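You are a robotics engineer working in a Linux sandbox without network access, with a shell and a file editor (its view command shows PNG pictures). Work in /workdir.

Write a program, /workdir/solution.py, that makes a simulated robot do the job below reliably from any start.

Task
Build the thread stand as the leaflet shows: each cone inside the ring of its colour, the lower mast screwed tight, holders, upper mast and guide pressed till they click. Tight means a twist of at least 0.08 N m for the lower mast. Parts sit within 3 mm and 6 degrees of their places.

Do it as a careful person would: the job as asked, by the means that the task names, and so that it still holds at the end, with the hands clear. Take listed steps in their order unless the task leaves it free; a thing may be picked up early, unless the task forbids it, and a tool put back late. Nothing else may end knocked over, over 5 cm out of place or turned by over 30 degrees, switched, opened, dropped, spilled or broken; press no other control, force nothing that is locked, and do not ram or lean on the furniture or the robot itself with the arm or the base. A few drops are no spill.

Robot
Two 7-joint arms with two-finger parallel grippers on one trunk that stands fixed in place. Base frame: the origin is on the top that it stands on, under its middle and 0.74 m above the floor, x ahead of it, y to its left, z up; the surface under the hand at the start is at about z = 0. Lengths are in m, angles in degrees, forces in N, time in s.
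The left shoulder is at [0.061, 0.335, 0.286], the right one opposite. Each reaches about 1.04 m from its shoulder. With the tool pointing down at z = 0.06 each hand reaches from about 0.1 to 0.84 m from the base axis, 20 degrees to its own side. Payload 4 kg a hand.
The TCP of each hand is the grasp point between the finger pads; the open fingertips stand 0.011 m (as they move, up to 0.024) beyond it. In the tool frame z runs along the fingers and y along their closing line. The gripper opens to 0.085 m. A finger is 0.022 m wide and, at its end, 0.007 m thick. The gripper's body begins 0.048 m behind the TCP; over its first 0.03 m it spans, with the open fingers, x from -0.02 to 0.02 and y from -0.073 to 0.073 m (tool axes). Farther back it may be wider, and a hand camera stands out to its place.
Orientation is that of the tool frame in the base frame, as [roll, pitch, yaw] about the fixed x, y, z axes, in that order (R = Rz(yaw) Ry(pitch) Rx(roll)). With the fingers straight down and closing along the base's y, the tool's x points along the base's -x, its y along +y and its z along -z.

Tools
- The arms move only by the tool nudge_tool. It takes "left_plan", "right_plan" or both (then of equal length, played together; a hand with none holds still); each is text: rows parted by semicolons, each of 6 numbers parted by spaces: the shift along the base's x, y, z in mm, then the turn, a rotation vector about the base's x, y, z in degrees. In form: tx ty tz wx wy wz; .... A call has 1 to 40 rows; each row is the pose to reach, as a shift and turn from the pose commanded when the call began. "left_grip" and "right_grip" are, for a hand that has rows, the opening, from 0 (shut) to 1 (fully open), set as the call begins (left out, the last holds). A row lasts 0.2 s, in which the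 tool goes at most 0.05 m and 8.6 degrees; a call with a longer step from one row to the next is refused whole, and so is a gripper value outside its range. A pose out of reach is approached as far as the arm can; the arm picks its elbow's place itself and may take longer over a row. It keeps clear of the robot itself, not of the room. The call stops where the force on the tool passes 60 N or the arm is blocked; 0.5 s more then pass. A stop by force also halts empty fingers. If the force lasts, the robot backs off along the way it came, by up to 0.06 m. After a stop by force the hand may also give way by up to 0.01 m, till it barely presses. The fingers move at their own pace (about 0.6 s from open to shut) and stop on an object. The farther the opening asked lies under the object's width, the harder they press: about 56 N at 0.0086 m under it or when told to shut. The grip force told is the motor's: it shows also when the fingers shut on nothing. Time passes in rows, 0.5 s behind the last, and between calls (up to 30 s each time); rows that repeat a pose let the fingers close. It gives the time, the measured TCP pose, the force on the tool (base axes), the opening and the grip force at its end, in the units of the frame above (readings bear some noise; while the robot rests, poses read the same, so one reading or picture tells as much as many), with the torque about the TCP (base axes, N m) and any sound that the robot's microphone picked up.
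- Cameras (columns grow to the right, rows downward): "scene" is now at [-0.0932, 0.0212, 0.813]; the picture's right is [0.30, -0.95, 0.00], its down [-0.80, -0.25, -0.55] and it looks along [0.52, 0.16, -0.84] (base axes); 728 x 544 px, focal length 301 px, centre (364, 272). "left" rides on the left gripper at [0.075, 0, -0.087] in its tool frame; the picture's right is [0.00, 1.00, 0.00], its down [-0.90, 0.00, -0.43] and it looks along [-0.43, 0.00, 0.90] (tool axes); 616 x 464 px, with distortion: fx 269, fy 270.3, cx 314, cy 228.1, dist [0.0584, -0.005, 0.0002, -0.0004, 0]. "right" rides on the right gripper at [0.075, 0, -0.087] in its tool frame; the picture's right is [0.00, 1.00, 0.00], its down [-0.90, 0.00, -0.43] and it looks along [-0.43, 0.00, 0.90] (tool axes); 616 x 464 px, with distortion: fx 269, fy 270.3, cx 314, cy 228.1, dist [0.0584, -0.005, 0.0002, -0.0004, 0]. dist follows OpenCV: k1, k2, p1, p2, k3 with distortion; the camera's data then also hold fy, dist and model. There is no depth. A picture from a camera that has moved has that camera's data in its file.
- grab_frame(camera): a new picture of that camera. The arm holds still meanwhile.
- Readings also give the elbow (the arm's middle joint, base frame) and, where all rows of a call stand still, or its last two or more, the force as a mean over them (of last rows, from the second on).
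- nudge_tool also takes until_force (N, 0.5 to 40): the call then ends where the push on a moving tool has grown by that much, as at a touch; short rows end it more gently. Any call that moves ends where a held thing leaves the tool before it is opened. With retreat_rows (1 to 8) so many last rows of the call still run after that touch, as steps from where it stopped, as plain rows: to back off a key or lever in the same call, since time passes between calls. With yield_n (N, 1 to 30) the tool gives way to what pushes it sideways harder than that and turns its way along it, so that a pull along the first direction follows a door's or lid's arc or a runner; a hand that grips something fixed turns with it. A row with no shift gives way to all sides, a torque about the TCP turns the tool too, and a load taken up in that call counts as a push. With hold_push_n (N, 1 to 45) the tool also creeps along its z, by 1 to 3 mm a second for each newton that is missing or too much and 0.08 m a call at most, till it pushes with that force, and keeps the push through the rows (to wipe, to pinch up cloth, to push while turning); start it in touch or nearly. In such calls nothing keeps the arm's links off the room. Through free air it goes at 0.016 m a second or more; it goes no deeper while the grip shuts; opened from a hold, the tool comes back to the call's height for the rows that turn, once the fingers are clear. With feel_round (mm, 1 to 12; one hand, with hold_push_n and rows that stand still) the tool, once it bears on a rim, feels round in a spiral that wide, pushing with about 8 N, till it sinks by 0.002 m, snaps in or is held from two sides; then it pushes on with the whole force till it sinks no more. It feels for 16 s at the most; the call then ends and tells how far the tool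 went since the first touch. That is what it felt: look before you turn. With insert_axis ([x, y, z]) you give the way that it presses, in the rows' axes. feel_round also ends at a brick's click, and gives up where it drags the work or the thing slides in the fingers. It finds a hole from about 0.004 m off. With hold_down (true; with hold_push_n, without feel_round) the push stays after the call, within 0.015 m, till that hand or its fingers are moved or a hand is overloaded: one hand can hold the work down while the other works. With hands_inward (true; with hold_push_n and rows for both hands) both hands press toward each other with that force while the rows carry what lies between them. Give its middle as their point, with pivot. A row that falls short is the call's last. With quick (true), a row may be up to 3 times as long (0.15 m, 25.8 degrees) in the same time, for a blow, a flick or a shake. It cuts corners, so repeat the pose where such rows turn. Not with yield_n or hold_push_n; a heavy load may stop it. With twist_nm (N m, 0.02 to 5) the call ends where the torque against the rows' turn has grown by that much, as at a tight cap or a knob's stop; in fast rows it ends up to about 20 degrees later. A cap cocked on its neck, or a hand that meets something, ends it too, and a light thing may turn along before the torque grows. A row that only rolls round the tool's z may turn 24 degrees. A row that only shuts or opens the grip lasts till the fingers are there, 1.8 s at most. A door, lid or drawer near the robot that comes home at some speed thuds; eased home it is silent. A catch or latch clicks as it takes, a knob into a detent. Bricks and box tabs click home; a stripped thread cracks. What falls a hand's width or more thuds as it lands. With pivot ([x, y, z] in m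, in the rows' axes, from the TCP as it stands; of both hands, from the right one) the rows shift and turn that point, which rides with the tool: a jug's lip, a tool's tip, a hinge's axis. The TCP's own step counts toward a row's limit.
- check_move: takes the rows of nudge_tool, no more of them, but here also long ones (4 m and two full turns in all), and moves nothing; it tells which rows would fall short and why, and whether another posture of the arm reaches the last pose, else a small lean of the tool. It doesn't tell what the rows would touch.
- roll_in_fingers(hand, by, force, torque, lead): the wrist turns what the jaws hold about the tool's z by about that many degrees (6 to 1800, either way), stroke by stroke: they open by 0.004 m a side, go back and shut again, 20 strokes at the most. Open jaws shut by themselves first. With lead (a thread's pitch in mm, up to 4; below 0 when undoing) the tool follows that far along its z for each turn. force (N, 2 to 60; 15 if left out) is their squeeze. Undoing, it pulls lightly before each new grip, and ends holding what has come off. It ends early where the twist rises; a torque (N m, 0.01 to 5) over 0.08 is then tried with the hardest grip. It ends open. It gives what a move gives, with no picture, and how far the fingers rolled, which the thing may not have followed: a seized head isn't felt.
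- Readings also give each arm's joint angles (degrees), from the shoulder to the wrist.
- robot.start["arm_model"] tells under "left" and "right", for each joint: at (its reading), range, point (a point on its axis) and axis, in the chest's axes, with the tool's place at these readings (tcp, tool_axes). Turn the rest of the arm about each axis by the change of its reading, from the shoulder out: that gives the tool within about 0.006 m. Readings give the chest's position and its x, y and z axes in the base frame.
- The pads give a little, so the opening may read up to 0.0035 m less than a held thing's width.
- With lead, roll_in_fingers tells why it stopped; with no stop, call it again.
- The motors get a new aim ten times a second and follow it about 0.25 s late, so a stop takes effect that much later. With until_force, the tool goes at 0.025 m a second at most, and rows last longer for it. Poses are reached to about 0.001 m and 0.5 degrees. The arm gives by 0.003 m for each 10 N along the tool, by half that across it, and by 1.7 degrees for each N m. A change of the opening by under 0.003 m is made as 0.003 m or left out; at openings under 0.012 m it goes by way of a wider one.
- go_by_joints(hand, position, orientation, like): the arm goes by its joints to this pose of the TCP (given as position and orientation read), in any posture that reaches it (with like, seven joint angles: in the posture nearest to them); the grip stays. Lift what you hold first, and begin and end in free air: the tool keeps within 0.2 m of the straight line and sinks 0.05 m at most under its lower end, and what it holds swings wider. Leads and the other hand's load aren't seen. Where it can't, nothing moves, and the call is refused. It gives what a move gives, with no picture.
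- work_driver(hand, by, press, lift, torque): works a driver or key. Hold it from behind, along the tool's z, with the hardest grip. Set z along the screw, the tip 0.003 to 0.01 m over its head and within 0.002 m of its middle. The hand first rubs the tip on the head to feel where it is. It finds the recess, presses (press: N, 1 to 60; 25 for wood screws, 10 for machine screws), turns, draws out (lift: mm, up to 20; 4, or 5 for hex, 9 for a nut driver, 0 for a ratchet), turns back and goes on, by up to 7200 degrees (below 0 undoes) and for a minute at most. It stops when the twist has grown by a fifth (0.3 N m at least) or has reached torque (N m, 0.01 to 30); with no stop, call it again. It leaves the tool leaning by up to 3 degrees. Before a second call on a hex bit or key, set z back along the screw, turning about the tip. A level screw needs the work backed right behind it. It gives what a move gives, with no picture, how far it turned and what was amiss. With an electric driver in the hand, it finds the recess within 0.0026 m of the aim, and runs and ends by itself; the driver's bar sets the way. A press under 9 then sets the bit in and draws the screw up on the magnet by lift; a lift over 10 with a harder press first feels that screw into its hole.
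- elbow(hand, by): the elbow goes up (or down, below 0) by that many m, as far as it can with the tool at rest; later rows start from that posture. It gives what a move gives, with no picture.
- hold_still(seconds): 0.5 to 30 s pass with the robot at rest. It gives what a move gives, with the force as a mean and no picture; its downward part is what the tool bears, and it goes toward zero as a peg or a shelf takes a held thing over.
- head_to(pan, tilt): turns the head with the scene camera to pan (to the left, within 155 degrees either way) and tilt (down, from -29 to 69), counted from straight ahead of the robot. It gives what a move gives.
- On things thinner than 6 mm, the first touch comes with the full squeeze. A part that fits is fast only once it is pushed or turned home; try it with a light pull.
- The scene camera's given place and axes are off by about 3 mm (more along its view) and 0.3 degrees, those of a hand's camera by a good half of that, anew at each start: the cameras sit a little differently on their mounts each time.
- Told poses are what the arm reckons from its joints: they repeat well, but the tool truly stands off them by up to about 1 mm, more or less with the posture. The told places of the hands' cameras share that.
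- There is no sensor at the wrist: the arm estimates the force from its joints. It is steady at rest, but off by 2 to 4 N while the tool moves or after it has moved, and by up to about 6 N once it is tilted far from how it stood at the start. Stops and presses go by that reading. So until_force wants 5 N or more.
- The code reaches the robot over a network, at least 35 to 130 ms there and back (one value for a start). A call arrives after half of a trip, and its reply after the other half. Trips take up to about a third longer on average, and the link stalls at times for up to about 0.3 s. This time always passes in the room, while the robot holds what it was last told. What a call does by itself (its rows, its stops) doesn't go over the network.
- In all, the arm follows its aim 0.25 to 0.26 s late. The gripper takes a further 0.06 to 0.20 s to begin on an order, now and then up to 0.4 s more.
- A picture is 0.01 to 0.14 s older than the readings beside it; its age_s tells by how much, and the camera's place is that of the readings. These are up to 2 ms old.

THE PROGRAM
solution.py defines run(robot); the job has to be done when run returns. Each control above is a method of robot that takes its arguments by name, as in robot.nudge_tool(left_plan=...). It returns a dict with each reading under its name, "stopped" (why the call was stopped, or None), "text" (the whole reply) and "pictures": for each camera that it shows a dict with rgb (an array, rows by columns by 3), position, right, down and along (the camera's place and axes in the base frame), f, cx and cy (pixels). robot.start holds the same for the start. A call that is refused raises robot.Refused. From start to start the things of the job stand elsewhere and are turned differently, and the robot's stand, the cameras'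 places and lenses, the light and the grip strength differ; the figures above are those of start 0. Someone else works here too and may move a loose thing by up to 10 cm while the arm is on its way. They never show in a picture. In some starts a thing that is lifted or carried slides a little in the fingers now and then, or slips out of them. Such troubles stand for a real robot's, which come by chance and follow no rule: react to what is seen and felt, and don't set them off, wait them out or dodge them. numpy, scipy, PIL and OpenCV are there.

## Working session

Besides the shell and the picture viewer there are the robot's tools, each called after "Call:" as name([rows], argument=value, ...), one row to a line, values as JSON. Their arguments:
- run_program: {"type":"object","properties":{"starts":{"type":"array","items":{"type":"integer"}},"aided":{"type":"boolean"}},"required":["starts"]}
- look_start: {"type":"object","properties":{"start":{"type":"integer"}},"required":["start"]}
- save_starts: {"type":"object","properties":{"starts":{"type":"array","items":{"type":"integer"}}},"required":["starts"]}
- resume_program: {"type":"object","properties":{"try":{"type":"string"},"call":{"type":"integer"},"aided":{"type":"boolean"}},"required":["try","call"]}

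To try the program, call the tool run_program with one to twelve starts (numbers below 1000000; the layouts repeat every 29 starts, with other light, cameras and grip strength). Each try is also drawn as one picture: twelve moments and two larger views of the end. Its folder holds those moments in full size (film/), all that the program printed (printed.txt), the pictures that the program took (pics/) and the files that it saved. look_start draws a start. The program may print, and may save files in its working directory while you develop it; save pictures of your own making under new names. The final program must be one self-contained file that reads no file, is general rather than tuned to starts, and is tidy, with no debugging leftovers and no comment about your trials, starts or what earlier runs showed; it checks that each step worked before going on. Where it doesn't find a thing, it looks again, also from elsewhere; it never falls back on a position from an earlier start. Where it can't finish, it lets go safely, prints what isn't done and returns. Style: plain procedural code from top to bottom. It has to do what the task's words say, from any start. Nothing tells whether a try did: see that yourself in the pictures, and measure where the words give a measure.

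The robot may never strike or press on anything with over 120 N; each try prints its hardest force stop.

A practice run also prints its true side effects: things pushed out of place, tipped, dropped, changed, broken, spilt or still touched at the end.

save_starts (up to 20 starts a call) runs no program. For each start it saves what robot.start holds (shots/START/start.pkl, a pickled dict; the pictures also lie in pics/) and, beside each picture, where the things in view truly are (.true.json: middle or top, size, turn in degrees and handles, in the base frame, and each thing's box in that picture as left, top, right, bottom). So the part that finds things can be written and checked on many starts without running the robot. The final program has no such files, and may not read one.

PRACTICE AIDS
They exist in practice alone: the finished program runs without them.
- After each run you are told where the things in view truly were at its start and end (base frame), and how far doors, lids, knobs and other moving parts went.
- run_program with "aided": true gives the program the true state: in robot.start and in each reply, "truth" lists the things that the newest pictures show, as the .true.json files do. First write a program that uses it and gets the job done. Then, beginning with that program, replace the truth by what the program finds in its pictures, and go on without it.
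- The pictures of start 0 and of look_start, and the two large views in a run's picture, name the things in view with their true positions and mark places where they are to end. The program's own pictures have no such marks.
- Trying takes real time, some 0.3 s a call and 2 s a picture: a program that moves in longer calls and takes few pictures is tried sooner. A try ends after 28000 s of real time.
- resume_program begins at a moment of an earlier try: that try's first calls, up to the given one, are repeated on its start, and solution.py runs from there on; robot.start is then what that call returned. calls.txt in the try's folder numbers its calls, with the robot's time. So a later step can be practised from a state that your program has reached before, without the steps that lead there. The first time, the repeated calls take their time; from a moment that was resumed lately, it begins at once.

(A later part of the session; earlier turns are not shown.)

Call:
run_program(starts=[3117,3118,3119,3120,3121])

```text
start 3117: the program ran to its end; ended at 1222 s after 602 calls; force stops 0; side effects: none; picture: runs/044_start3117/film.png
truly, at the start (base frame, m): thread stand base middle [0.306, -0.059, 0.034], turned -90.0 degrees; cone cup middle [0.161, 0.274, 0.006], turned -94.0 degrees; red thread cone middle [0.294, -0.284, 0.05], turned -46.0 degrees; cone cup middle [0.132, -0.003, 0.006], turned -123.0 degrees; blue thread cone middle [0.187, -0.211, 0.05], turned 98.0 degrees; cone cup middle [0.302, 0.117, 0.006], turned -52.0 degrees; yellow thread cone middle [0.18, -0.332, 0.05], turned -41.0 degrees; cone holder middle [0.405, 0.392, 0.02], turned 32.0 degrees; cone holder middle [0.421, 0.234, 0.02], turned -63.0 degrees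; cone holder middle [0.083, 0.163, 0.02], turned -110.0 degrees; lower mast middle [0.445, -0.145, 0.01], turned -85.0 degrees; upper mast middle [0.395, -0.292, 0.055], turned -88.0 degrees; thread guide middle [0.279, 0.42, 0.011], turned 48.0 degrees; music box leaflet middle [0.586, 0.315, 0.133], turned 90.0 degrees; thread stand leaflet middle [0.59, -0.129, 0.133], turned -90.0 degrees; peg block middle [0.394, -0.264, 0.011], turned -88.0 degrees
truly, at the end (base frame, m): thread stand base middle [0.309, -0.052, 0.034], turned -90.0 degrees; cone cup middle [0.339, -0.104, 0.022], turned -125.0 degrees; red thread cone middle [0.25, -0.052, 0.07], turned -26.0 degrees; cone cup middle [0.338, 0.0, 0.022], turned -54.0 degrees; blue thread cone middle [0.338, -0.103, 0.07], turned 118.0 degrees; cone cup middle [0.25, -0.052, 0.022], turned -82.0 degrees; yellow thread cone middle [0.338, 0.001, 0.07], turned -105.0 degrees; lower mast middle [0.309, -0.052, 0.066], turned -74.0 degrees; upper mast middle [0.309, -0.052, 0.144], turned -50.0 degrees; thread guide middle [0.316, -0.039, 0.187], turned 150.0 degrees; small yellow t-shirt middle [0.176, -0.69, 0.034], its own corners (two of the hem, then the upper outer ends) [[0.08, -0.725, 0.007], [0.17, -0.731, 0.003], [0.245, -0.761, 0.002], [0.143, -0.595, 0.002]], the middle of its top edge [0.277, -0.653, 0.01], 23% lying open
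Trouble: the lower is not between the fingers
Trouble: the lower does not go onto its seat
The stand is built.

start 3118: the program ran to its end; ended at 853 s after 406 calls; force stops 0; side effects: none; picture: runs/044_start3118/film.png
truly, at the start (base frame, m): thread stand base middle [0.401, 0.247, 0.034], turned -135.0 degrees; cone cup middle [0.174, 0.251, 0.006], turned 175.0 degrees; red thread cone middle [0.223, 0.134, 0.05], turned -157.0 degrees; cone cup middle [0.518, 0.367, 0.006], turned -129.0 degrees; blue thread cone middle [0.09, 0.114, 0.05], turned -125.0 degrees; cone cup middle [0.601, 0.276, 0.006], turned -128.0 degrees; yellow thread cone middle [0.169, 0.052, 0.05], turned -156.0 degrees; cone holder middle [0.431, 0.508, 0.02], turned 38.0 degrees; cone holder middle [0.619, 0.406, 0.02], turned -149.0 degrees; cone holder middle [0.641, 0.476, 0.02], turned -57.0 degrees; lower mast middle [0.433, 0.102, 0.01], turned 130.0 degrees; upper mast middle [0.314, 0.039, 0.055], turned -135.0 degrees; thread guide middle [0.611, 0.61, 0.011], turned -26.0 degrees; thread stand leaflet middle [0.535, -0.031, 0.133], turned -139.0 degrees; peg block middle [0.334, 0.059, 0.011], turned -135.0 degrees
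truly, at the end (base frame, m): thread stand base middle [0.353, 0.31, 0.034], turned -135.0 degrees; cone cup middle [0.311, 0.353, 0.022], turned -165.0 degrees; red thread cone middle [0.311, 0.353, 0.07], turned -107.0 degrees; cone cup middle [0.412, 0.326, 0.022], turned -149.0 degrees; blue thread cone middle [0.339, 0.253, 0.07], turned -158.0 degrees; cone cup middle [0.338, 0.253, 0.022], turned -98.0 degrees; yellow thread cone middle [0.412, 0.326, 0.07], turned -86.0 degrees; cone holder middle [0.411, 0.326, 0.04], turned 172.0 degrees; lower mast middle [0.353, 0.31, 0.066], turned 92.0 degrees; upper mast middle [0.353, 0.31, 0.144], turned -84.0 degrees; thread guide middle [0.368, 0.314, 0.187], turned 106.0 degrees; flybar middle [0.112, -0.496, 0.009], turned 45.0 degrees; building stand middle [0.166, -0.576, 0.01], turned 45.0 degrees
Trouble: the left hand finds no way to carry the guide
The stand is built.

start 3119: the program ran to its end; ended at 1043 s after 481 calls; force stops 0; side effects: none; picture: runs/044_start3119/film.png
truly, at the start (base frame, m): thread stand base middle [0.328, -0.141, 0.034], turned -88.0 degrees; cone cup middle [0.128, -0.023, 0.006], turned -118.0 degrees; red thread cone middle [0.395, -0.501, 0.05], turned -147.0 degrees; cone cup middle [0.256, 0.027, 0.006], turned -73.0 degrees; blue thread cone middle [0.213, -0.403, 0.05], turned -14.0 degrees; cone cup middle [0.432, 0.023, 0.006], turned 61.0 degrees; yellow thread cone middle [0.297, -0.471, 0.05], turned -59.0 degrees; cone holder middle [0.3, 0.239, 0.02], turned -139.0 degrees; cone holder middle [0.262, 0.111, 0.02], turned -118.0 degrees; cone holder middle [0.08, 0.061, 0.02], turned 45.0 degrees; lower mast middle [0.225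, -0.301, 0.01], turned 132.0 degrees; upper mast middle [0.325, -0.395, 0.055], turned -96.0 degrees; thread guide middle [0.185, 0.233, 0.011], turned -104.0 degrees; thread stand leaflet middle [0.581, -0.261, 0.133], turned -97.0 degrees; peg block middle [0.328, -0.367, 0.011], turned -96.0 degrees; music box leaflet middle [0.586, 0.215, 0.133], turned 90.0 degrees
truly, at the end (base frame, m): thread stand base middle [0.328, -0.141, 0.034], turned -88.0 degrees; cone cup middle [0.357, -0.089, 0.022], turned -88.0 degrees; red thread cone middle [0.268, -0.143, 0.07], turned -77.0 degrees; cone cup middle [0.268, -0.143, 0.022], turned -93.0 degrees; blue thread cone middle [0.358, -0.192, 0.07], turned 25.0 degrees; cone cup middle [0.359, -0.192, 0.022], turned 92.0 degrees; yellow thread cone middle [0.356, -0.088, 0.07], turned 41.0 degrees; lower mast middle [0.328, -0.141, 0.066], turned 49.0 degrees; upper mast middle [0.328, -0.141, 0.144], turned -46.0 degrees; thread guide middle [0.313, -0.142, 0.187], turned -88.0 degrees; small yellow t-shirt middle [0.176, -0.79, 0.034], its own corners (two of the hem, then the upper outer ends) [[0.08, -0.825, 0.007], [0.17, -0.831, 0.003], [0.245, -0.861, 0.002], [0.143, -0.695, 0.002]], the middle of its top edge [0.277, -0.753, 0.01], 23% lying open
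Trouble: the holder is no longer where it was
The stand is built.

start 3120: the program ran to its end; ended at 935 s after 441 calls; force stops 0; side effects: none; picture: runs/044_start3120/film.png
truly, at the start (base frame, m): thread stand base middle [0.211, 0.0, 0.034], turned -94.0 degrees; cone cup middle [0.068, 0.184, 0.006], turned -35.0 degrees; red thread cone middle [0.218, -0.191, 0.05], turned 70.0 degrees; cone cup middle [0.273, 0.178, 0.006], turned -88.0 degrees; blue thread cone middle [0.285, -0.297, 0.05], turned -102.0 degrees; cone cup middle [0.375, 0.366, 0.006], turned -26.0 degrees; yellow thread cone middle [0.013, -0.143, 0.05], turned 28.0 degrees; cone holder middle [0.275, 0.253, 0.02], turned 91.0 degrees; cone holder middle [0.358, 0.261, 0.02], turned 110.0 degrees; cone holder middle [0.182, 0.224, 0.02], turned 152.0 degrees; lower mast middle [0.371, -0.321, 0.01], turned -165.0 degrees; upper mast middle [0.378, -0.139, 0.055], turned -102.0 degrees; thread guide middle [0.233, 0.424, 0.011], turned 146.0 degrees; thread stand leaflet middle [0.553, -0.08, 0.133], turned -86.0 degrees; peg block middle [0.384, -0.112, 0.011], turned -102.0 degrees; music box leaflet middle [0.536, 0.365, 0.133], turned 90.0 degrees
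truly, at the end (base frame, m): thread stand base middle [0.211, 0.0, 0.034], turned -94.0 degrees; cone cup middle [0.152, 0.005, 0.022], turned -22.0 degrees; red thread cone middle [0.152, 0.004, 0.07], turned 100.0 degrees; cone cup middle [0.238, -0.053, 0.022], turned -111.0 degrees; blue thread cone middle [0.238, -0.054, 0.07], turned -103.0 degrees; cone cup middle [0.245, 0.05, 0.022], turned -155.0 degrees; yellow thread cone middle [0.245, 0.049, 0.07], turned -52.0 degrees; lower mast middle [0.211, 0.0, 0.066], turned 82.0 degrees; upper mast middle [0.211, 0.0, 0.144], turned -64.0 degrees; thread guide middle [0.217, -0.013, 0.187], turned 25.0 degrees; small yellow t-shirt middle [0.126, -0.64, 0.034], its own corners (two of the hem, then the upper outer ends) [[0.03, -0.675, 0.007], [0.12, -0.681, 0.003], [0.195, -0.711, 0.002], [0.093, -0.545, 0.002]], the middle of its top edge [0.227, -0.603, 0.01], 23% lying open
Trouble: the cup is no longer where it was
The stand is built.

start 3121: the program ran to its end; ended at 917 s after 449 calls; force stops 0; side effects: none; picture: runs/044_start3121/film.png
truly, at the start (base frame, m): thread stand base middle [0.219, 0.048, 0.034], turned -89.0 degrees; cone cup middle [0.054, 0.181, 0.006], turned -120.0 degrees; red thread cone middle [0.157, -0.331, 0.05], turned -35.0 degrees; cone cup middle [0.152, 0.251, 0.006], turned 129.0 degrees; blue thread cone middle [0.008, -0.103, 0.05], turned 79.0 degrees; cone cup middle [-0.051, 0.179, 0.006], turned 44.0 degrees; yellow thread cone middle [0.126, -0.177, 0.05], turned 33.0 degrees; cone holder middle [0.173, 0.375, 0.02], turned -62.0 degrees; cone holder middle [0.259, 0.384, 0.02], turned -156.0 degrees; cone holder middle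 [0.238, 0.225, 0.02], turned 122.0 degrees; lower mast middle [0.227, -0.25, 0.01], turned 111.0 degrees; upper mast middle [0.251, -0.17, 0.055], turned -99.0 degrees; thread guide middle [0.255, 0.513, 0.011], turned 153.0 degrees; thread stand leaflet middle [0.497, -0.098, 0.133], turned -87.0 degrees; music box leaflet middle [0.486, 0.415, 0.133], turned 90.0 degrees; peg block middle [0.255, -0.142, 0.011], turned -99.0 degrees
truly, at the end (base frame, m): thread stand base middle [0.219, 0.048, 0.034], turned -89.0 degrees; cone cup middle [0.159, 0.047, 0.022], turned 129.0 degrees; red thread cone middle [0.16, 0.048, 0.07], turned 25.0 degrees; cone cup middle [0.249, -0.003, 0.022], turned 109.0 degrees; blue thread cone middle [0.249, -0.003, 0.07], turned -82.0 degrees; cone cup middle [0.248, 0.1, 0.022], turned -177.0 degrees; yellow thread cone middle [0.249, 0.099, 0.07], turned -7.0 degrees; cone holder middle [0.159, 0.047, 0.04], turned 100.0 degrees; cone holder middle [0.249, -0.003, 0.04], turned 160.0 degrees; lower mast middle [0.219, 0.048, 0.066], turned 161.0 degrees; upper mast middle [0.219, 0.048, 0.144], turned -67.0 degrees; thread guide middle [0.226, 0.035, 0.187], turned 30.0 degrees; small yellow t-shirt middle [0.076, -0.59, 0.034], its own corners (two of the hem, then the upper outer ends) [[-0.02, -0.625, 0.007], [0.07, -0.631, 0.003], [0.145, -0.661, 0.002], [0.043, -0.495, 0.002]], the middle of its top edge [0.177, -0.553, 0.01], 23% lying open
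The stand is built.
```

View /workdir/runs/044_start3118/film.png

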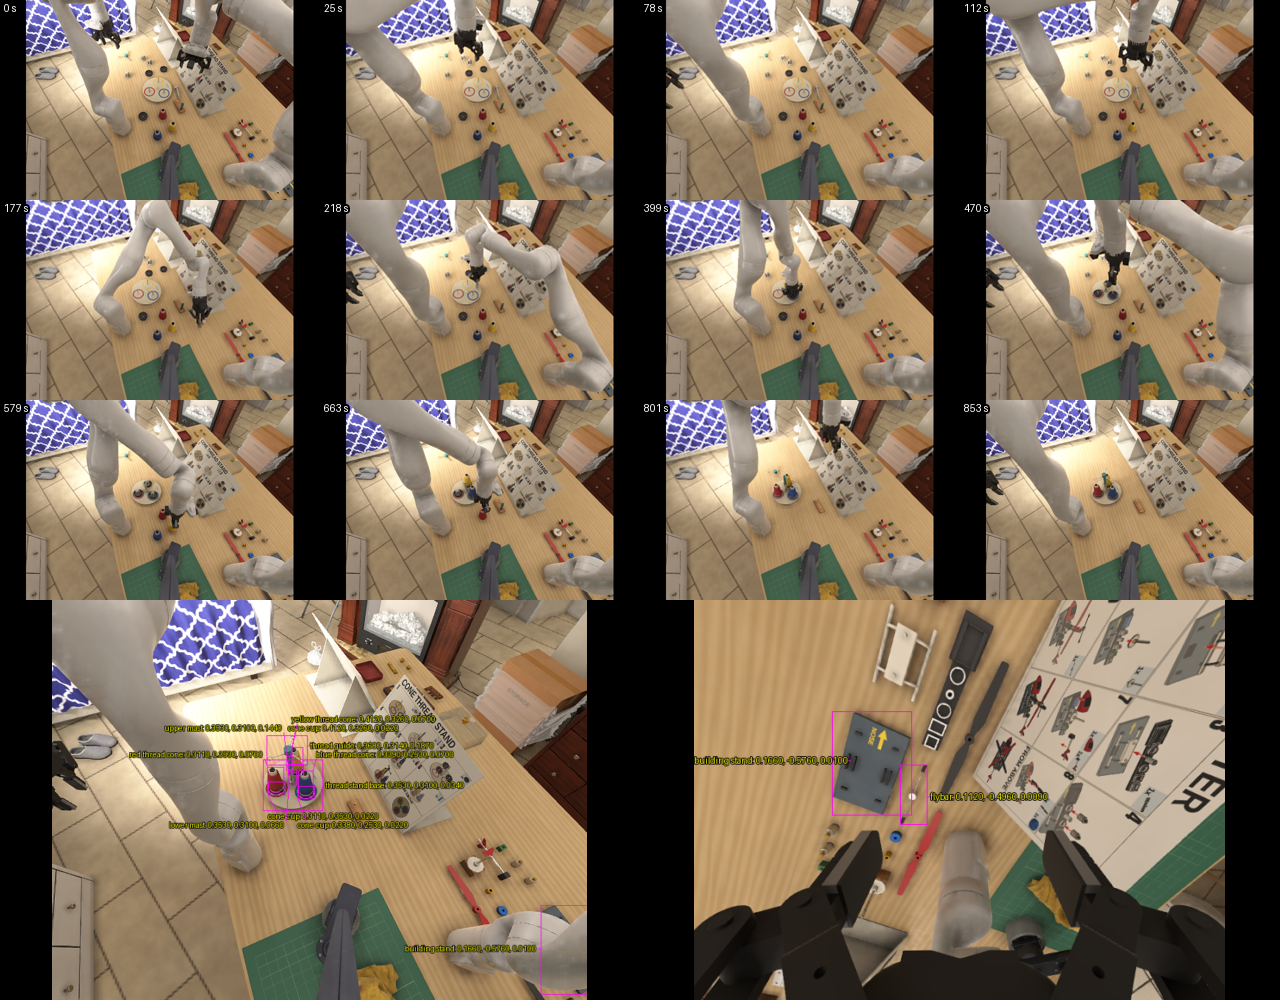

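Call:
run_program(starts=[3122,3123,3124,3125,3126])

```text
start 3122: the program ran to its end; ended at 895 s after 419 calls; force stops 0; side effects: none; picture: runs/045_start3122/film.png
truly, at the start (base frame, m): thread stand base middle [0.35, 0.1, 0.034], turned 180.0 degrees; cone cup middle [0.703, 0.211, 0.006], turned 26.0 degrees; red thread cone middle [0.165, 0.296, 0.05], turned 129.0 degrees; cone cup middle [0.533, 0.307, 0.006], turned 147.0 degrees; blue thread cone middle [0.153, 0.143, 0.05], turned 137.0 degrees; cone cup middle [0.514, 0.014, 0.006], turned -92.0 degrees; yellow thread cone middle [0.032, 0.147, 0.05], turned 71.0 degrees; cone holder middle [0.623, 0.205, 0.02], turned -168.0 degrees; cone holder middle [0.667, 0.084, 0.02], turned 171.0 degrees; cone holder middle [0.502, 0.179, 0.02], turned 117.0 degrees; lower mast middle [0.274, 0.243, 0.01], turned 43.0 degrees; upper mast middle [0.134, 0.005, 0.055], turned -162.0 degrees; thread guide middle [0.827, 0.103, 0.011], turned -72.0 degrees; thread stand leaflet middle [0.259, -0.166, 0.133], turned -177.0 degrees; peg block middle [0.161, 0.014, 0.011], turned -162.0 degrees; music box leaflet middle [0.715, -0.186, 0.133], turned 0.0 degrees
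truly, at the end (base frame, m): thread stand base middle [0.35, 0.1, 0.034], turned -180.0 degrees; cone cup middle [0.401, 0.07, 0.022], turned -35.0 degrees; red thread cone middle [0.35, 0.161, 0.07], turned 166.0 degrees; cone cup middle [0.349, 0.16, 0.022], turned 88.0 degrees; blue thread cone middle [0.297, 0.069, 0.07], turned 116.0 degrees; cone cup middle [0.298, 0.07, 0.022], turned -72.0 degrees; yellow thread cone middle [0.403, 0.07, 0.07], turned 61.0 degrees; cone holder middle [0.402, 0.07, 0.04], turned 130.0 degrees; lower mast middle [0.35, 0.1, 0.066], turned -94.0 degrees; upper mast middle [0.35, 0.1, 0.144], turned -161.0 degrees; thread guide middle [0.35, 0.115, 0.187], turned -179.0 degrees; receiver middle [-0.108, -0.355, 0.009], turned 0.0 degrees; motor middle [-0.165, -0.36, 0.018], turned 0.0 degrees
Trouble: the lower is not between the fingers
The stand is built.

start 3123: the program ran to its end; ended at 854 s after 405 calls; force stops 0; side effects: none; picture: runs/045_start3123/film.png
truly, at the start (base frame, m): thread stand base middle [0.4, 0.15, 0.034], turned 180.0 degrees; cone cup middle [0.583, 0.265, 0.006], turned -170.0 degrees; red thread cone middle [0.234, 0.411, 0.05], turned -81.0 degrees; cone cup middle [0.573, 0.113, 0.006], turned -134.0 degrees; blue thread cone middle [0.11, 0.014, 0.05], turned -42.0 degrees; cone cup middle [0.571, 0.015, 0.006], turned -12.0 degrees; yellow thread cone middle [0.211, -0.024, 0.05], turned 13.0 degrees; cone holder middle [0.657, 0.137, 0.02], turned -29.0 degrees; cone holder middle [0.738, 0.301, 0.02], turned 7.0 degrees; cone holder middle [0.676, 0.048, 0.02], turned 137.0 degrees; lower mast middle [0.21, 0.166, 0.017], turned -157.0 degrees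; upper mast middle [0.168, 0.109, 0.055], turned -164.0 degrees; thread guide middle [0.805, 0.143, 0.011], turned -122.0 degrees; thread stand leaflet middle [0.299, -0.173, 0.133], turned 179.0 degrees; music box leaflet middle [0.765, -0.137, 0.133], turned 0.0 degrees; music box movement middle [0.64, -0.395, 0.031], turned 0.0 degrees
truly, at the end (base frame, m): thread stand base middle [0.4, 0.15, 0.034], turned 180.0 degrees; cone cup middle [0.349, 0.12, 0.022], turned -160.0 degrees; red thread cone middle [0.4, 0.209, 0.07], turned -170.0 degrees; cone cup middle [0.4, 0.21, 0.022], turned -124.0 degrees; blue thread cone middle [0.349, 0.12, 0.07], turned 77.0 degrees; cone cup middle [0.452, 0.12, 0.022], turned -42.0 degrees; yellow thread cone middle [0.453, 0.12, 0.07], turned 53.0 degrees; cone holder middle [0.452, 0.12, 0.04], turned 111.0 degrees; lower mast middle [0.4, 0.15, 0.066], turned -79.0 degrees; upper mast middle [0.4, 0.15, 0.144], turned 165.0 degrees; thread guide middle [0.387, 0.142, 0.187], turned -60.0 degrees; motor middle [-0.115, -0.31, 0.018], turned 0.0 degrees; receiver middle [-0.058, -0.305, 0.009], turned 0.0 degrees
The stand is built.

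start 3124: the program ran to its end; ended at 752 s after 385 calls; force stops 0; side effects: none; picture: runs/045_start3124/film.png
truly, at the start (base frame, m): thread stand base middle [0.4, 0.15, 0.034], turned 180.0 degrees; cone cup middle [0.736, 0.171, 0.006], turned -123.0 degrees; red thread cone middle [0.088, 0.079, 0.05], turned 133.0 degrees; cone cup middle [0.575, 0.119, 0.006], turned 12.0 degrees; blue thread cone middle [0.251, 0.339, 0.05], turned -30.0 degrees; cone cup middle [0.58, 0.379, 0.006], turned 31.0 degrees; yellow thread cone middle [0.206, 0.187, 0.05], turned 129.0 degrees; cone holder middle [0.581, 0.201, 0.02], turned 40.0 degrees; cone holder middle [0.647, 0.172, 0.02], turned -89.0 degrees; cone holder middle [0.735, 0.075, 0.02], turned -113.0 degrees; lower mast middle [0.567, 0.05, 0.01], turned 22.0 degrees; upper mast middle [0.194, 0.031, 0.055], turned 176.0 degrees; thread guide middle [0.859, 0.221, 0.011], turned 82.0 degrees; thread stand leaflet middle [0.296, -0.16, 0.133], turned -176.0 degrees; peg block middle [0.222, 0.03, 0.011], turned 176.0 degrees; new comb middle [0.405, -0.324, 0.016], turned 0.0 degrees
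truly, at the end (base frame, m): thread stand base middle [0.4, 0.15, 0.034], turned 180.0 degrees; cone cup middle [0.348, 0.12, 0.022], turned -83.0 degrees; red thread cone middle [0.399, 0.21, 0.07], turned 112.0 degrees; cone cup middle [0.452, 0.12, 0.022], turned -28.0 degrees; blue thread cone middle [0.349, 0.12, 0.07], turned -41.0 degrees; cone cup middle [0.4, 0.209, 0.022], turned -38.0 degrees; yellow thread cone middle [0.453, 0.119, 0.07], turned 69.0 degrees; cone holder middle [0.4, 0.21, 0.04], turned -7.0 degrees; cone holder middle [0.452, 0.12, 0.04], turned -119.0 degrees; lower mast middle [0.4, 0.15, 0.066], turned -110.0 degrees; upper mast middle [0.4, 0.15, 0.144], turned 156.0 degrees; thread guide middle [0.4, 0.165, 0.187], turned 180.0 degrees; motor middle [-0.115, -0.31, 0.018], turned 0.0 degrees; receiver middle [-0.058, -0.305, 0.009], turned 0.0 degrees
The stand is built.

start 3125: the program ran to its end; ended at 822 s after 396 calls; force stops 0; side effects: none; picture: runs/045_start3125/film.png
truly, at the start (base frame, m): thread stand base middle [0.397, 0.194, 0.034], turned 180.0 degrees; cone cup middle [0.566, 0.232, 0.006], turned -177.0 degrees; red thread cone middle [0.008, 0.169, 0.051], turned -160.0 degrees; cone cup middle [0.587, 0.085, 0.006], turned -172.0 degrees; blue thread cone middle [0.219, 0.216, 0.05], turned 43.0 degrees; cone cup middle [0.722, 0.184, 0.006], turned 82.0 degrees; yellow thread cone middle [0.09, 0.224, 0.05], turned 2.0 degrees; cone holder middle [0.667, 0.084, 0.02], turned -77.0 degrees; cone holder middle [0.683, 0.013, 0.02], turned 68.0 degrees; cone holder middle [0.511, 0.425, 0.02], turned -156.0 degrees; lower mast middle [0.338, 0.066, 0.01], turned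 -71.0 degrees; upper mast middle [0.188, 0.065, 0.055], turned -159.0 degrees; thread guide middle [0.843, 0.155, 0.011], turned -171.0 degrees; thread stand leaflet middle [0.286, -0.103, 0.133], turned 178.0 degrees; peg block middle [0.214, 0.075, 0.011], turned -159.0 degrees; new comb middle [0.405, -0.324, 0.016], turned 0.0 degrees
truly, at the end (base frame, m): thread stand base middle [0.397, 0.194, 0.034], turned 180.0 degrees; cone cup middle [0.45, 0.164, 0.022], turned -157.0 degrees; red thread cone middle [0.397, 0.254, 0.07], turned 101.0 degrees; cone cup middle [0.345, 0.165, 0.022], turned -154.0 degrees; blue thread cone middle [0.346, 0.164, 0.07], turned 33.0 degrees; cone cup middle [0.397, 0.254, 0.022], turned 43.0 degrees; yellow thread cone middle [0.45, 0.164, 0.07], turned 22.0 degrees; cone holder middle [0.397, 0.254, 0.04], turned -69.0 degrees; cone holder middle [0.449, 0.164, 0.04], turned -180.0 degrees; lower mast middle [0.397, 0.194, 0.066], turned 0.0 degrees; upper mast middle [0.397, 0.194, 0.144], turned -168.0 degrees; thread guide middle [0.397, 0.209, 0.187], turned 180.0 degrees; motor middle [-0.115, -0.31, 0.018], turned 0.0 degrees; receiver middle [-0.058, -0.305, 0.009], turned 0.0 degrees
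The stand is built.

start 3126: the program ran to its end; ended at 1186 s after 587 calls; force stops 0; side effects: none; picture: runs/045_start3126/film.png
truly, at the start (base frame, m): thread stand base middle [0.322, -0.054, 0.034], turned -92.0 degrees; cone cup middle [0.276, 0.212, 0.006], turned 174.0 degrees; red thread cone middle [0.193, -0.418, 0.05], turned 67.0 degrees; cone cup middle [0.155, 0.267, 0.006], turned 107.0 degrees; blue thread cone middle [0.286, -0.397, 0.05], turned -102.0 degrees; cone cup middle [0.422, 0.187, 0.006], turned -134.0 degrees; yellow thread cone middle [0.255, -0.286, 0.05], turned 168.0 degrees; cone holder middle [0.166, 0.18, 0.02], turned -123.0 degrees; cone holder middle [0.288, 0.282, 0.02], turned 82.0 degrees; cone holder middle [0.16, 0.068, 0.02], turned 126.0 degrees; lower mast middle [0.143, -0.224, 0.01], turned -161.0 degrees; upper mast middle [0.401, -0.294, 0.055], turned -68.0 degrees; thread guide middle [0.301, 0.419, 0.011], turned 141.0 degrees; thread stand leaflet middle [0.562, -0.194, 0.133], turned -85.0 degrees; music box leaflet middle [0.586, 0.315, 0.133], turned 90.0 degrees; peg block middle [0.39, -0.268, 0.011], turned -68.0 degrees
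truly, at the end (base frame, m): thread stand base middle [0.322, -0.053, 0.034], turned -92.0 degrees; cone cup middle [0.261, -0.051, 0.022], turned 133.0 degrees; red thread cone middle [0.262, -0.051, 0.07], turned -2.0 degrees; cone cup middle [0.354, -0.002, 0.022], turned 117.0 degrees; blue thread cone middle [0.349, -0.107, 0.07], turned -2.0 degrees; cone cup middle [0.349, -0.106, 0.022], turned -111.0 degrees; yellow thread cone middle [0.354, -0.002, 0.07], turned 160.0 degrees; lower mast middle [0.322, -0.053, 0.066], turned -168.0 degrees; upper mast middle [0.322, -0.053, 0.144], turned -25.0 degrees; thread guide middle [0.329, -0.067, 0.187], turned 28.0 degrees; small yellow t-shirt middle [0.176, -0.69, 0.034], its own corners (two of the hem, then the upper outer ends) [[0.08, -0.725, 0.007], [0.17, -0.731, 0.003], [0.245, -0.761, 0.002], [0.143, -0.595, 0.002]], the middle of its top edge [0.277, -0.653, 0.01], 23% lying open
Trouble: the left hand finds no way to carry the lower
Trouble: the left hand finds no way to carry the lower
Trouble: the left hand finds no way to carry the lower
Trouble: the left hand finds no way to carry the lower
Trouble: the holder is no longer where it was
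Trouble: the left hand was stopped on its way: stopped in row 6 (left hand): the held thing left the tool; the commanded pose is now the measured one
The stand is built.
```

Call:
run_program(starts=[3127,3129,3130,3131])

```text
start 3127: the program ran to its end; ended at 915 s after 474 calls; force stops 0; side effects: none; picture: runs/046_start3127/film.png
truly, at the start (base frame, m): thread stand base middle [0.3, 0.45, 0.034], turned -90.0 degrees; cone cup middle [0.088, 0.485, 0.006], turned -98.0 degrees; red thread cone middle [0.274, 0.234, 0.05], turned 98.0 degrees; cone cup middle [0.327, 0.637, 0.006], turned 104.0 degrees; blue thread cone middle [0.1, 0.219, 0.05], turned -28.0 degrees; cone cup middle [0.415, 0.638, 0.006], turned -8.0 degrees; yellow thread cone middle [0.171, 0.09, 0.05], turned -74.0 degrees; cone holder middle [0.177, 0.656, 0.02], turned -174.0 degrees; cone holder middle [0.364, 0.752, 0.02], turned -74.0 degrees; cone holder middle [0.329, 0.849, 0.02], turned 123.0 degrees; lower mast middle [0.404, 0.209, 0.01], turned 131.0 degrees; upper mast middle [0.343, 0.194, 0.055], turned -92.0 degrees; thread guide middle [0.173, 0.886, 0.011], turned 55.0 degrees; peg block middle [0.344, 0.222, 0.011], turned -92.0 degrees; thread stand leaflet middle [0.545, 0.327, 0.133], turned -91.0 degrees; main shaft middle [0.628, -0.02, 0.06], turned 90.0 degrees
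truly, at the end (base frame, m): thread stand base middle [0.3, 0.45, 0.034], turned -90.0 degrees; cone cup middle [0.24, 0.451, 0.022], turned -107.0 degrees; red thread cone middle [0.241, 0.451, 0.07], turned 134.0 degrees; cone cup middle [0.33, 0.503, 0.022], turned 83.0 degrees; blue thread cone middle [0.331, 0.398, 0.07], turned 22.0 degrees; cone cup middle [0.33, 0.399, 0.022], turned -77.0 degrees; yellow thread cone middle [0.331, 0.503, 0.07], turned 26.0 degrees; cone holder middle [0.33, 0.502, 0.04], turned 150.0 degrees; lower mast middle [0.3, 0.45, 0.066], turned -19.0 degrees; upper mast middle [0.3, 0.45, 0.144], turned -33.0 degrees; thread guide middle [0.308, 0.437, 0.187], turned 30.0 degrees
Trouble: the cone is no longer where it was
The stand is built.

start 3129: the program ran to its end; ended at 793 s after 382 calls; force stops 0; side effects: none; picture: runs/046_start3129/film.png
truly, at the start (base frame, m): thread stand base middle [0.345, 0.126, 0.034], turned 178.0 degrees; cone cup middle [0.528, 0.075, 0.006], turned -175.0 degrees; red thread cone middle [0.006, 0.124, 0.05], turned 43.0 degrees; cone cup middle [0.659, 0.067, 0.006], turned 35.0 degrees; blue thread cone middle [0.12, 0.107, 0.05], turned 123.0 degrees; cone cup middle [0.657, 0.269, 0.006], turned 4.0 degrees; yellow thread cone middle [0.219, 0.286, 0.05], turned 22.0 degrees; cone holder middle [0.537, 0.176, 0.02], turned 80.0 degrees; cone holder middle [0.645, 0.146, 0.02], turned 83.0 degrees; cone holder middle [0.536, -0.026, 0.02], turned -153.0 degrees; lower mast middle [0.296, -0.002, 0.01], turned 38.0 degrees; upper mast middle [0.132, 0.009, 0.055], turned -173.0 degrees; thread guide middle [0.815, 0.034, 0.011], turned 59.0 degrees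; music box leaflet middle [0.715, -0.186, 0.133], turned 0.0 degrees; thread stand leaflet middle [0.264, -0.154, 0.133], turned 178.0 degrees; new comb middle [0.355, -0.374, 0.016], turned 0.0 degrees
truly, at the end (base frame, m): thread stand base middle [0.345, 0.126, 0.034], turned 178.0 degrees; cone cup middle [0.293, 0.099, 0.022], turned -172.0 degrees; red thread cone middle [0.348, 0.186, 0.07], turned 33.0 degrees; cone cup middle [0.348, 0.186, 0.022], turned 21.0 degrees; blue thread cone middle [0.293, 0.099, 0.07], turned 103.0 degrees; cone cup middle [0.396, 0.094, 0.022], turned -56.0 degrees; yellow thread cone middle [0.396, 0.094, 0.07], turned -48.0 degrees; cone holder middle [0.396, 0.094, 0.04], turned 61.0 degrees; lower mast middle [0.345, 0.126, 0.066], turned -175.0 degrees; upper mast middle [0.345, 0.126, 0.144], turned -154.0 degrees; thread guide middle [0.358, 0.118, 0.187], turned 57.0 degrees; receiver middle [-0.108, -0.355, 0.009], turned 0.0 degrees; motor middle [-0.165, -0.36, 0.018], turned 0.0 degrees
The stand is built.

start 3130: the program ran to its end; ended at 977 s after 451 calls; force stops 0; side effects: none; picture: runs/046_start3130/film.png
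truly, at the start (base frame, m): thread stand base middle [0.325, -0.09, 0.034], turned -91.0 degrees; cone cup middle [0.109, -0.016, 0.006], turned -118.0 degrees; red thread cone middle [0.202, -0.488, 0.05], turned 69.0 degrees; cone cup middle [0.318, 0.1, 0.006], turned -111.0 degrees; blue thread cone middle [0.24, -0.26, 0.05], turned -55.0 degrees; cone cup middle [0.427, 0.124, 0.006], turned -48.0 degrees; yellow thread cone middle [0.191, -0.347, 0.05], turned 32.0 degrees; cone holder middle [0.18, 0.194, 0.02], turned -51.0 degrees; cone holder middle [0.299, 0.199, 0.02], turned -164.0 degrees; cone holder middle [0.216, 0.06, 0.02], turned -123.0 degrees; lower mast middle [0.375, -0.371, 0.018], turned -155.0 degrees; upper mast middle [0.355, -0.34, 0.055], turned -75.0 degrees; thread guide middle [0.3, 0.335, 0.011], turned 122.0 degrees; thread stand leaflet middle [0.595, -0.241, 0.133], turned -97.0 degrees; music box leaflet middle [0.586, 0.265, 0.133], turned 90.0 degrees; peg block middle [0.348, -0.313, 0.011], turned -75.0 degrees
truly, at the end (base frame, m): thread stand base middle [0.325, -0.09, 0.034], turned -91.0 degrees; cone cup middle [0.355, -0.143, 0.022], turned -66.0 degrees; red thread cone middle [0.266, -0.088, 0.07], turned 139.0 degrees; cone cup middle [0.356, -0.038, 0.022], turned -171.0 degrees; blue thread cone middle [0.354, -0.144, 0.07], turned -44.0 degrees; cone cup middle [0.265, -0.089, 0.022], turned -78.0 degrees; yellow thread cone middle [0.356, -0.039, 0.07], turned -89.0 degrees; cone holder middle [0.355, -0.142, 0.04], turned -18.0 degrees; lower mast middle [0.325, -0.09, 0.066], turned 69.0 degrees; upper mast middle [0.325, -0.09, 0.144], turned 16.0 degrees; thread guide middle [0.332, -0.077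, 0.187], turned 151.0 degrees; small yellow t-shirt middle [0.176, -0.74, 0.034], its own corners (two of the hem, then the upper outer ends) [[0.08, -0.775, 0.007], [0.17, -0.781, 0.003], [0.245, -0.811, 0.002], [0.143, -0.645, 0.002]], the middle of its top edge [0.277, -0.703, 0.01], 23% lying open
Trouble: the cup is no longer where it was
The stand is built.

start 3131: the program ran to its end; ended at 1626 s after 738 calls; force stops 0; side effects: none; picture: runs/046_start3131/film.png
truly, at the start (base frame, m): thread stand base middle [0.3, -0.15, 0.034], turned -90.0 degrees; cone cup middle [0.305, 0.151, 0.006], turned -174.0 degrees; red thread cone middle [0.274, -0.349, 0.05], turned 37.0 degrees; cone cup middle [0.248, 0.007, 0.006], turned -83.0 degrees; blue thread cone middle [0.175, -0.35, 0.05], turned -91.0 degrees; cone cup middle [0.437, 0.074, 0.006], turned 1.0 degrees; yellow thread cone middle [0.147, -0.534, 0.05], turned 148.0 degrees; cone holder middle [0.322, 0.248, 0.02], turned -171.0 degrees; cone holder middle [0.106, 0.02, 0.02], turned 136.0 degrees; cone holder middle [0.391, 0.181, 0.02], turned -103.0 degrees; lower mast middle [0.427, -0.011, 0.01], turned 60.0 degrees; upper mast middle [0.397, -0.354, 0.055], turned -76.0 degrees; thread guide middle [0.196, 0.292, 0.011], turned 67.0 degrees; thread stand leaflet middle [0.594, -0.309, 0.133], turned -88.0 degrees; peg block middle [0.39, -0.326, 0.011], turned -76.0 degrees; music box leaflet middle [0.586, 0.215, 0.133], turned 90.0 degrees
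truly, at the end (base frame, m): thread stand base middle [0.3, -0.15, 0.034], turned -90.0 degrees; cone cup middle [0.241, -0.15, 0.022], turned -164.0 degrees; red thread cone middle [0.241, -0.15, 0.07], turned 67.0 degrees; cone cup middle [0.33, -0.098, 0.022], turned -114.0 degrees; blue thread cone middle [0.33, -0.203, 0.07], turned 179.0 degrees; cone cup middle [0.33, -0.203, 0.022], turned 34.0 degrees; yellow thread cone middle [0.331, -0.098, 0.07], turned -102.0 degrees; lower mast middle [0.3, -0.15, 0.066], turned 110.0 degrees; upper mast middle [0.3, -0.15, 0.144], turned -36.0 degrees; thread guide middle [0.308, -0.163, 0.187], turned 30.0 degrees; small yellow t-shirt middle [0.176, -0.79, 0.034], its own corners (two of the hem, then the upper outer ends) [[0.08, -0.825, 0.007], [0.17, -0.831, 0.003], [0.245, -0.861, 0.002], [0.143, -0.695, 0.002]], the middle of its top edge [0.277, -0.753, 0.01], 23% lying open
Trouble: the right hand was stopped on its way: stopped in row 3 (right hand): the held thing left the tool; the commanded pose is now the measured one
Trouble: the right hand fell short
The stand is built.
```

```bash
cd /workdir && awk '{print $1,$2,$4}' runs/045_start3126/calls.txt | sed -n 1,260p | awk '{printf "%s:%s(%s) ", $1, substr($3,1,5), int($2)} END{print ""}'
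```

```text
1:check(0) 2:nudge(1) 3:go_by(8) 4:check(8) 5:nudge(10) 6:go_by(17) 7:grab_(17) 8:go_by(25) 9:check(25) 10:nudge(26) 11:grab_(27) 12:check(27) 13:nudge(32) 14:grab_(32) 15:check(33) 16:nudge(34) 17:go_by(43) 18:go_by(50) 19:check(50) 20:nudge(52) 21:grab_(52) 22:check(52) 23:nudge(57) 24:grab_(57) 25:check(58) 26:nudge(60) 27:grab_(60) 28:check(61) 29:nudge(63) 30:grab_(63) 31:check(63) 32:nudge(66) 33:grab_(66) 34:check(66) 35:nudge(68) 36:grab_(68) 37:check(68) 38:nudge(70) 39:go_by(78) 40:go_by(85) 41:check(86) 42:nudge(88) 43:grab_(88) 44:check(89) 45:nudge(92) 46:grab_(93) 47:check(108) 48:nudge(110) 49:grab_(111) 50:check(111) 51:nudge(114) 52:grab_(114) 53:check(114) 54:nudge(117) 55:grab_(117) 56:check(118) 57:nudge(121) 58:grab_(121) 59:check(121) 60:nudge(125) 61:grab_(125) 62:check(125) 63:nudge(128) 64:grab_(128) 65:elbow(130) 66:check(130) 67:nudge(133) 68:grab_(133) 69:check(133) 70:nudge(135) 71:go_by(144) 72:go_by(150) 73:check(150) 74:nudge(152) 75:grab_(152) 76:check(182) 77:nudge(184) 78:go_by(190) 79:go_by(197) 80:check(197) 81:nudge(205) 82:grab_(205) 83:grab_(205) 84:nudge(207) 85:grab_(207) 86:nudge(209) 87:nudge(211) 88:nudge(213) 89:grab_(213) 90:check(213) 91:check(213) 92:check(213) 93:check(213) 94:check(213) 95:check(213) 96:check(213) 97:check(213) 98:check(213) 99:check(214) 100:check(214) 101:check(214) 102:check(214) 103:check(214) 104:check(214) 105:check(214) 106:check(214) 107:check(214) 108:check(214) 109:check(214) 110:check(215) 111:check(215) 112:check(215) 113:check(215) 114:check(215) 115:check(215) 116:check(215) 117:check(215) 118:check(215) 119:check(215) 120:check(216) 121:nudge(221) 122:nudge(227) 123:grab_(227) 124:nudge(229) 125:nudge(231) 126:nudge(233) 127:nudge(235) 128:grab_(235) 129:check(235) 130:nudge(242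) 131:go_by(251) 132:grab_(251) 133:go_by(259) 134:check(259) 135:nudge(261) 136:grab_(261) 137:check(261) 138:nudge(264) 139:grab_(264) 140:check(264) 141:nudge(268) 142:grab_(268) 143:check(269) 144:nudge(270) 145:go_by(280) 146:go_by(286) 147:check(286) 148:nudge(288) 149:grab_(288) 150:check(288) 151:nudge(290) 152:grab_(291) 153:check(291) 154:nudge(293) 155:grab_(293) 156:check(293) 157:nudge(295) 158:grab_(295) 159:check(306) 160:nudge(310) 161:grab_(310) 162:grab_(310) 163:nudge(312) 164:grab_(312) 165:nudge(314) 166:nudge(315) 167:nudge(317) 168:grab_(317) 169:check(317) 170:nudge(320) 171:grab_(320) 172:nudge(321) 173:nudge(324) 174:roll_(359) 175:roll_(402) 176:roll_(444) 177:nudge(446) 178:nudge(447) 179:grab_(447) 180:check(449) 181:nudge(454) 182:grab_(454) 183:grab_(454) 184:nudge(456) 185:grab_(456) 186:nudge(458) 187:nudge(459) 188:nudge(461) 189:grab_(461) 190:check(461) 191:nudge(463) 192:grab_(463) 193:nudge(464) 194:nudge(470) 195:nudge(471) 196:nudge(473) 197:grab_(473) 198:check(475) 199:nudge(480) 200:grab_(480) 201:grab_(480) 202:nudge(482) 203:grab_(482) 204:nudge(484) 205:nudge(486) 206:nudge(487) 207:grab_(487) 208:check(488) 209:nudge(493) 210:grab_(493) 211:nudge(494) 212:nudge(500) 213:nudge(502) 214:nudge(503) 215:grab_(503) 216:check(504) 217:nudge(511) 218:grab_(511) 219:grab_(511) 220:nudge(513) 221:grab_(513) 222:nudge(515) 223:nudge(517) 224:nudge(519) 225:grab_(519) 226:check(519) 227:nudge(521) 228:grab_(521) 229:nudge(522) 230:nudge(528) 231:nudge(529) 232:nudge(531) 233:grab_(531) 234:check(533) 235:nudge(535) 236:grab_(535) 237:grab_(536) 238:nudge(538) 239:grab_(538) 240:nudge(540) 241:nudge(542) 242:nudge(544) 243:grab_(544) 244:check(544) 245:nudge(546) 246:grab_(546) 247:nudge(547) 248:nudge(551) 249:nudge(553) 250:nudge(554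) 251:nudge(556) 252:nudge(557) 253:nudge(558) 254:nudge(559) 255:nudge(560) 256:nudge(561) 257:nudge(562) 258:nudge(565) 259:nudge(566) 260:grab_(567) 
```

View /workdir/runs/046_start3131/film.png

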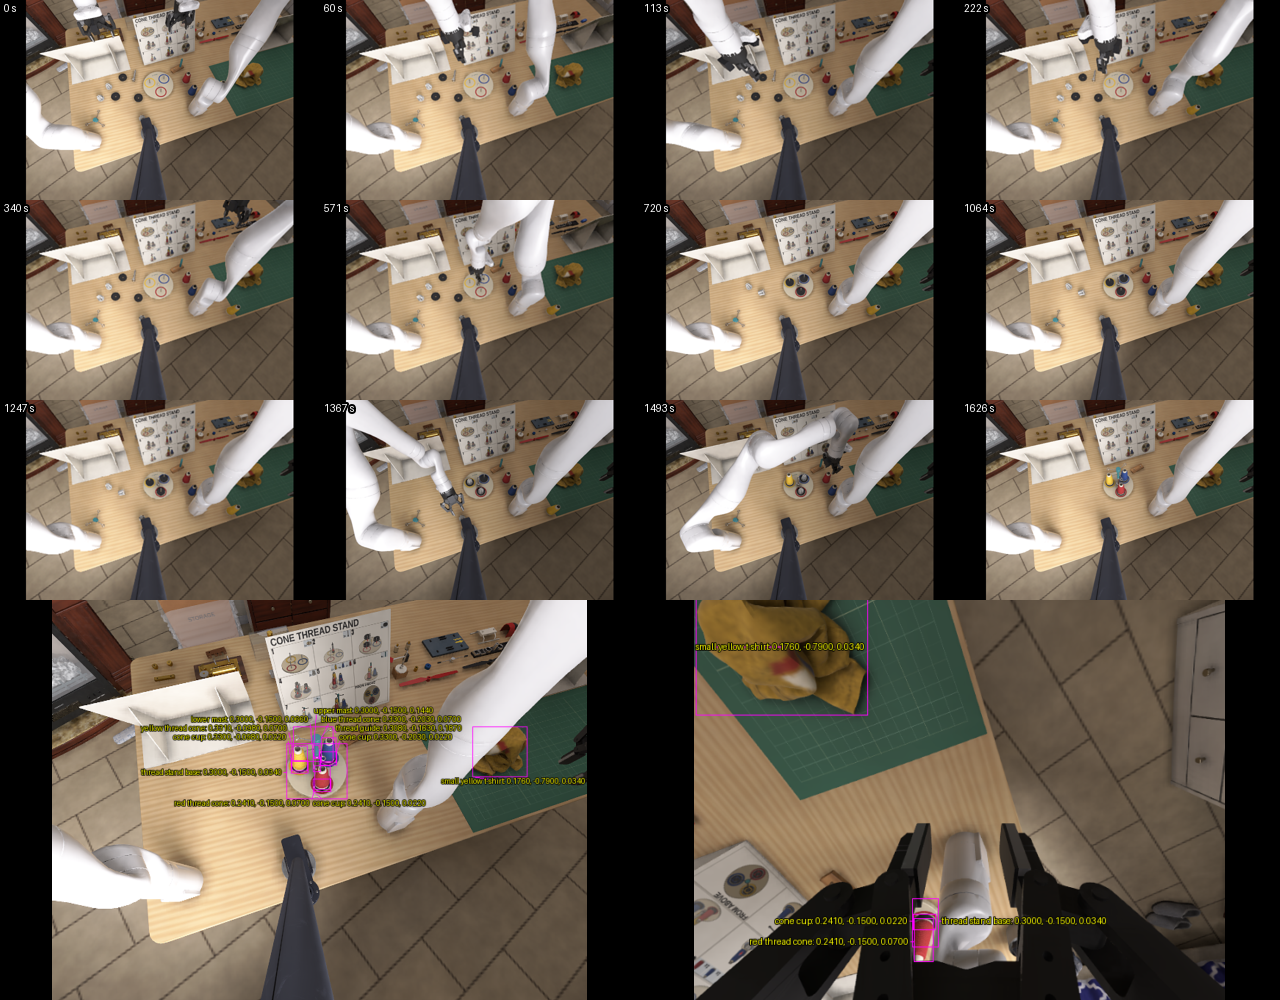

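```bash
cd /workdir && md5sum solution.py runs/04[1-6]_*/solution.py | awk '{print $1}' | sort | uniq -c; for d in runs/04[1-6]_*; do n=$(grep -c "left the tool\|not between" $d/printed.txt); m=$(grep -c "no longer\|something is where" $d/printed.txt); o=$(grep -v "left the tool\|not between\|no longer\|something is where\|is built" $d/printed.txt | sort | uniq -c | tr '\n' ';'); echo "${d##*start} drops=$n moved=$m built=$(grep -c 'is built' $d/printed.txt) $o"; done; grep -n "#" solution.py | grep -v "# -----" | cut -c1-150; python3 -m pyflakes solution.py 2>&1 | head
```

```text
     30 8e642448ebabe28ecb9b60fda1e78a78
3103 drops=0 moved=1 built=1 
3104 drops=1 moved=0 built=1 
3105 drops=0 moved=2 built=1 
3106 drops=0 moved=0 built=1 
3128 drops=3 moved=0 built=1 
3107 drops=0 moved=0 built=1 
3108 drops=0 moved=0 built=1 
3109 drops=0 moved=0 built=1 
3110 drops=0 moved=0 built=1 
3111 drops=0 moved=0 built=1 
3112 drops=1 moved=0 built=1 
3113 drops=2 moved=2 built=1 
3114 drops=0 moved=0 built=1 
3115 drops=0 moved=1 built=1 
3116 drops=0 moved=1 built=1 
3117 drops=1 moved=0 built=1       1 Trouble: the lower does not go onto its seat;
3118 drops=0 moved=0 built=1       1 Trouble: the left hand finds no way to carry the guide;
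3119 drops=0 moved=1 built=1 
3120 drops=0 moved=1 built=1 
3121 drops=0 moved=0 built=1 
3122 drops=1 moved=0 built=1 
3123 drops=0 moved=0 built=1 
3124 drops=0 moved=0 built=1 
3125 drops=0 moved=0 built=1 
3126 drops=1 moved=1 built=1       4 Trouble: the left hand finds no way to carry the lower;
3127 drops=0 moved=1 built=1 
3129 drops=0 moved=0 built=1 
3130 drops=0 moved=1 built=1 
3131 drops=1 moved=0 built=1       1 Trouble: the right hand fell short;
15:# The kit, in metres. A profile lists (radius, height) along a part's axis from its foot.
33:# A leaflet on its easel as prisms (half length, corners across and up): plate, board, the part with the struts.
37:# The height of a fitted part's foot, and how far above that the part first meets what it goes onto.
40:# A part that tilts by less than this many degrees stands true.
43:# What the program knows while it runs: readings, aims, things seen, the map of the room.
78:# A pose is (x, y, z, yaw, lean, tilt): the TCP, the bearing of the camera's side of the hand, the lean
79:# about the closing line (positive: the wrist goes to the camera's side) and the closing line's own tilt.
589:# Colours are taken as log(red / green), called warm, and log(green / blue), called sallow.
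960:# For each kind its material, and the levels at which to look for it when it stands.
1415:# Height on the part where the pads' middle line meets its axis, that point's distance from
1416:# the fingertips, and the part's width there.
1419:# The upper mast is pressed a second time by its peg, so that the fingertips come to bear on its shoulder.
1421:# For a part that lies: the usual height and others for a tight spot, and the distance from the fingertips.
1429:# Leaning fingertips that press on the guide's arms wedge them aside, so a lean counts for more there.
1431:# How much wider than a part the jaws open, and the room to spare that is plenty.
1932:# How far under a part's width the jaws are sent.
2241:# For one part: how many moves, and how many of them gone wrong, before it is given up.
python3.13: No module named pyflakes
```

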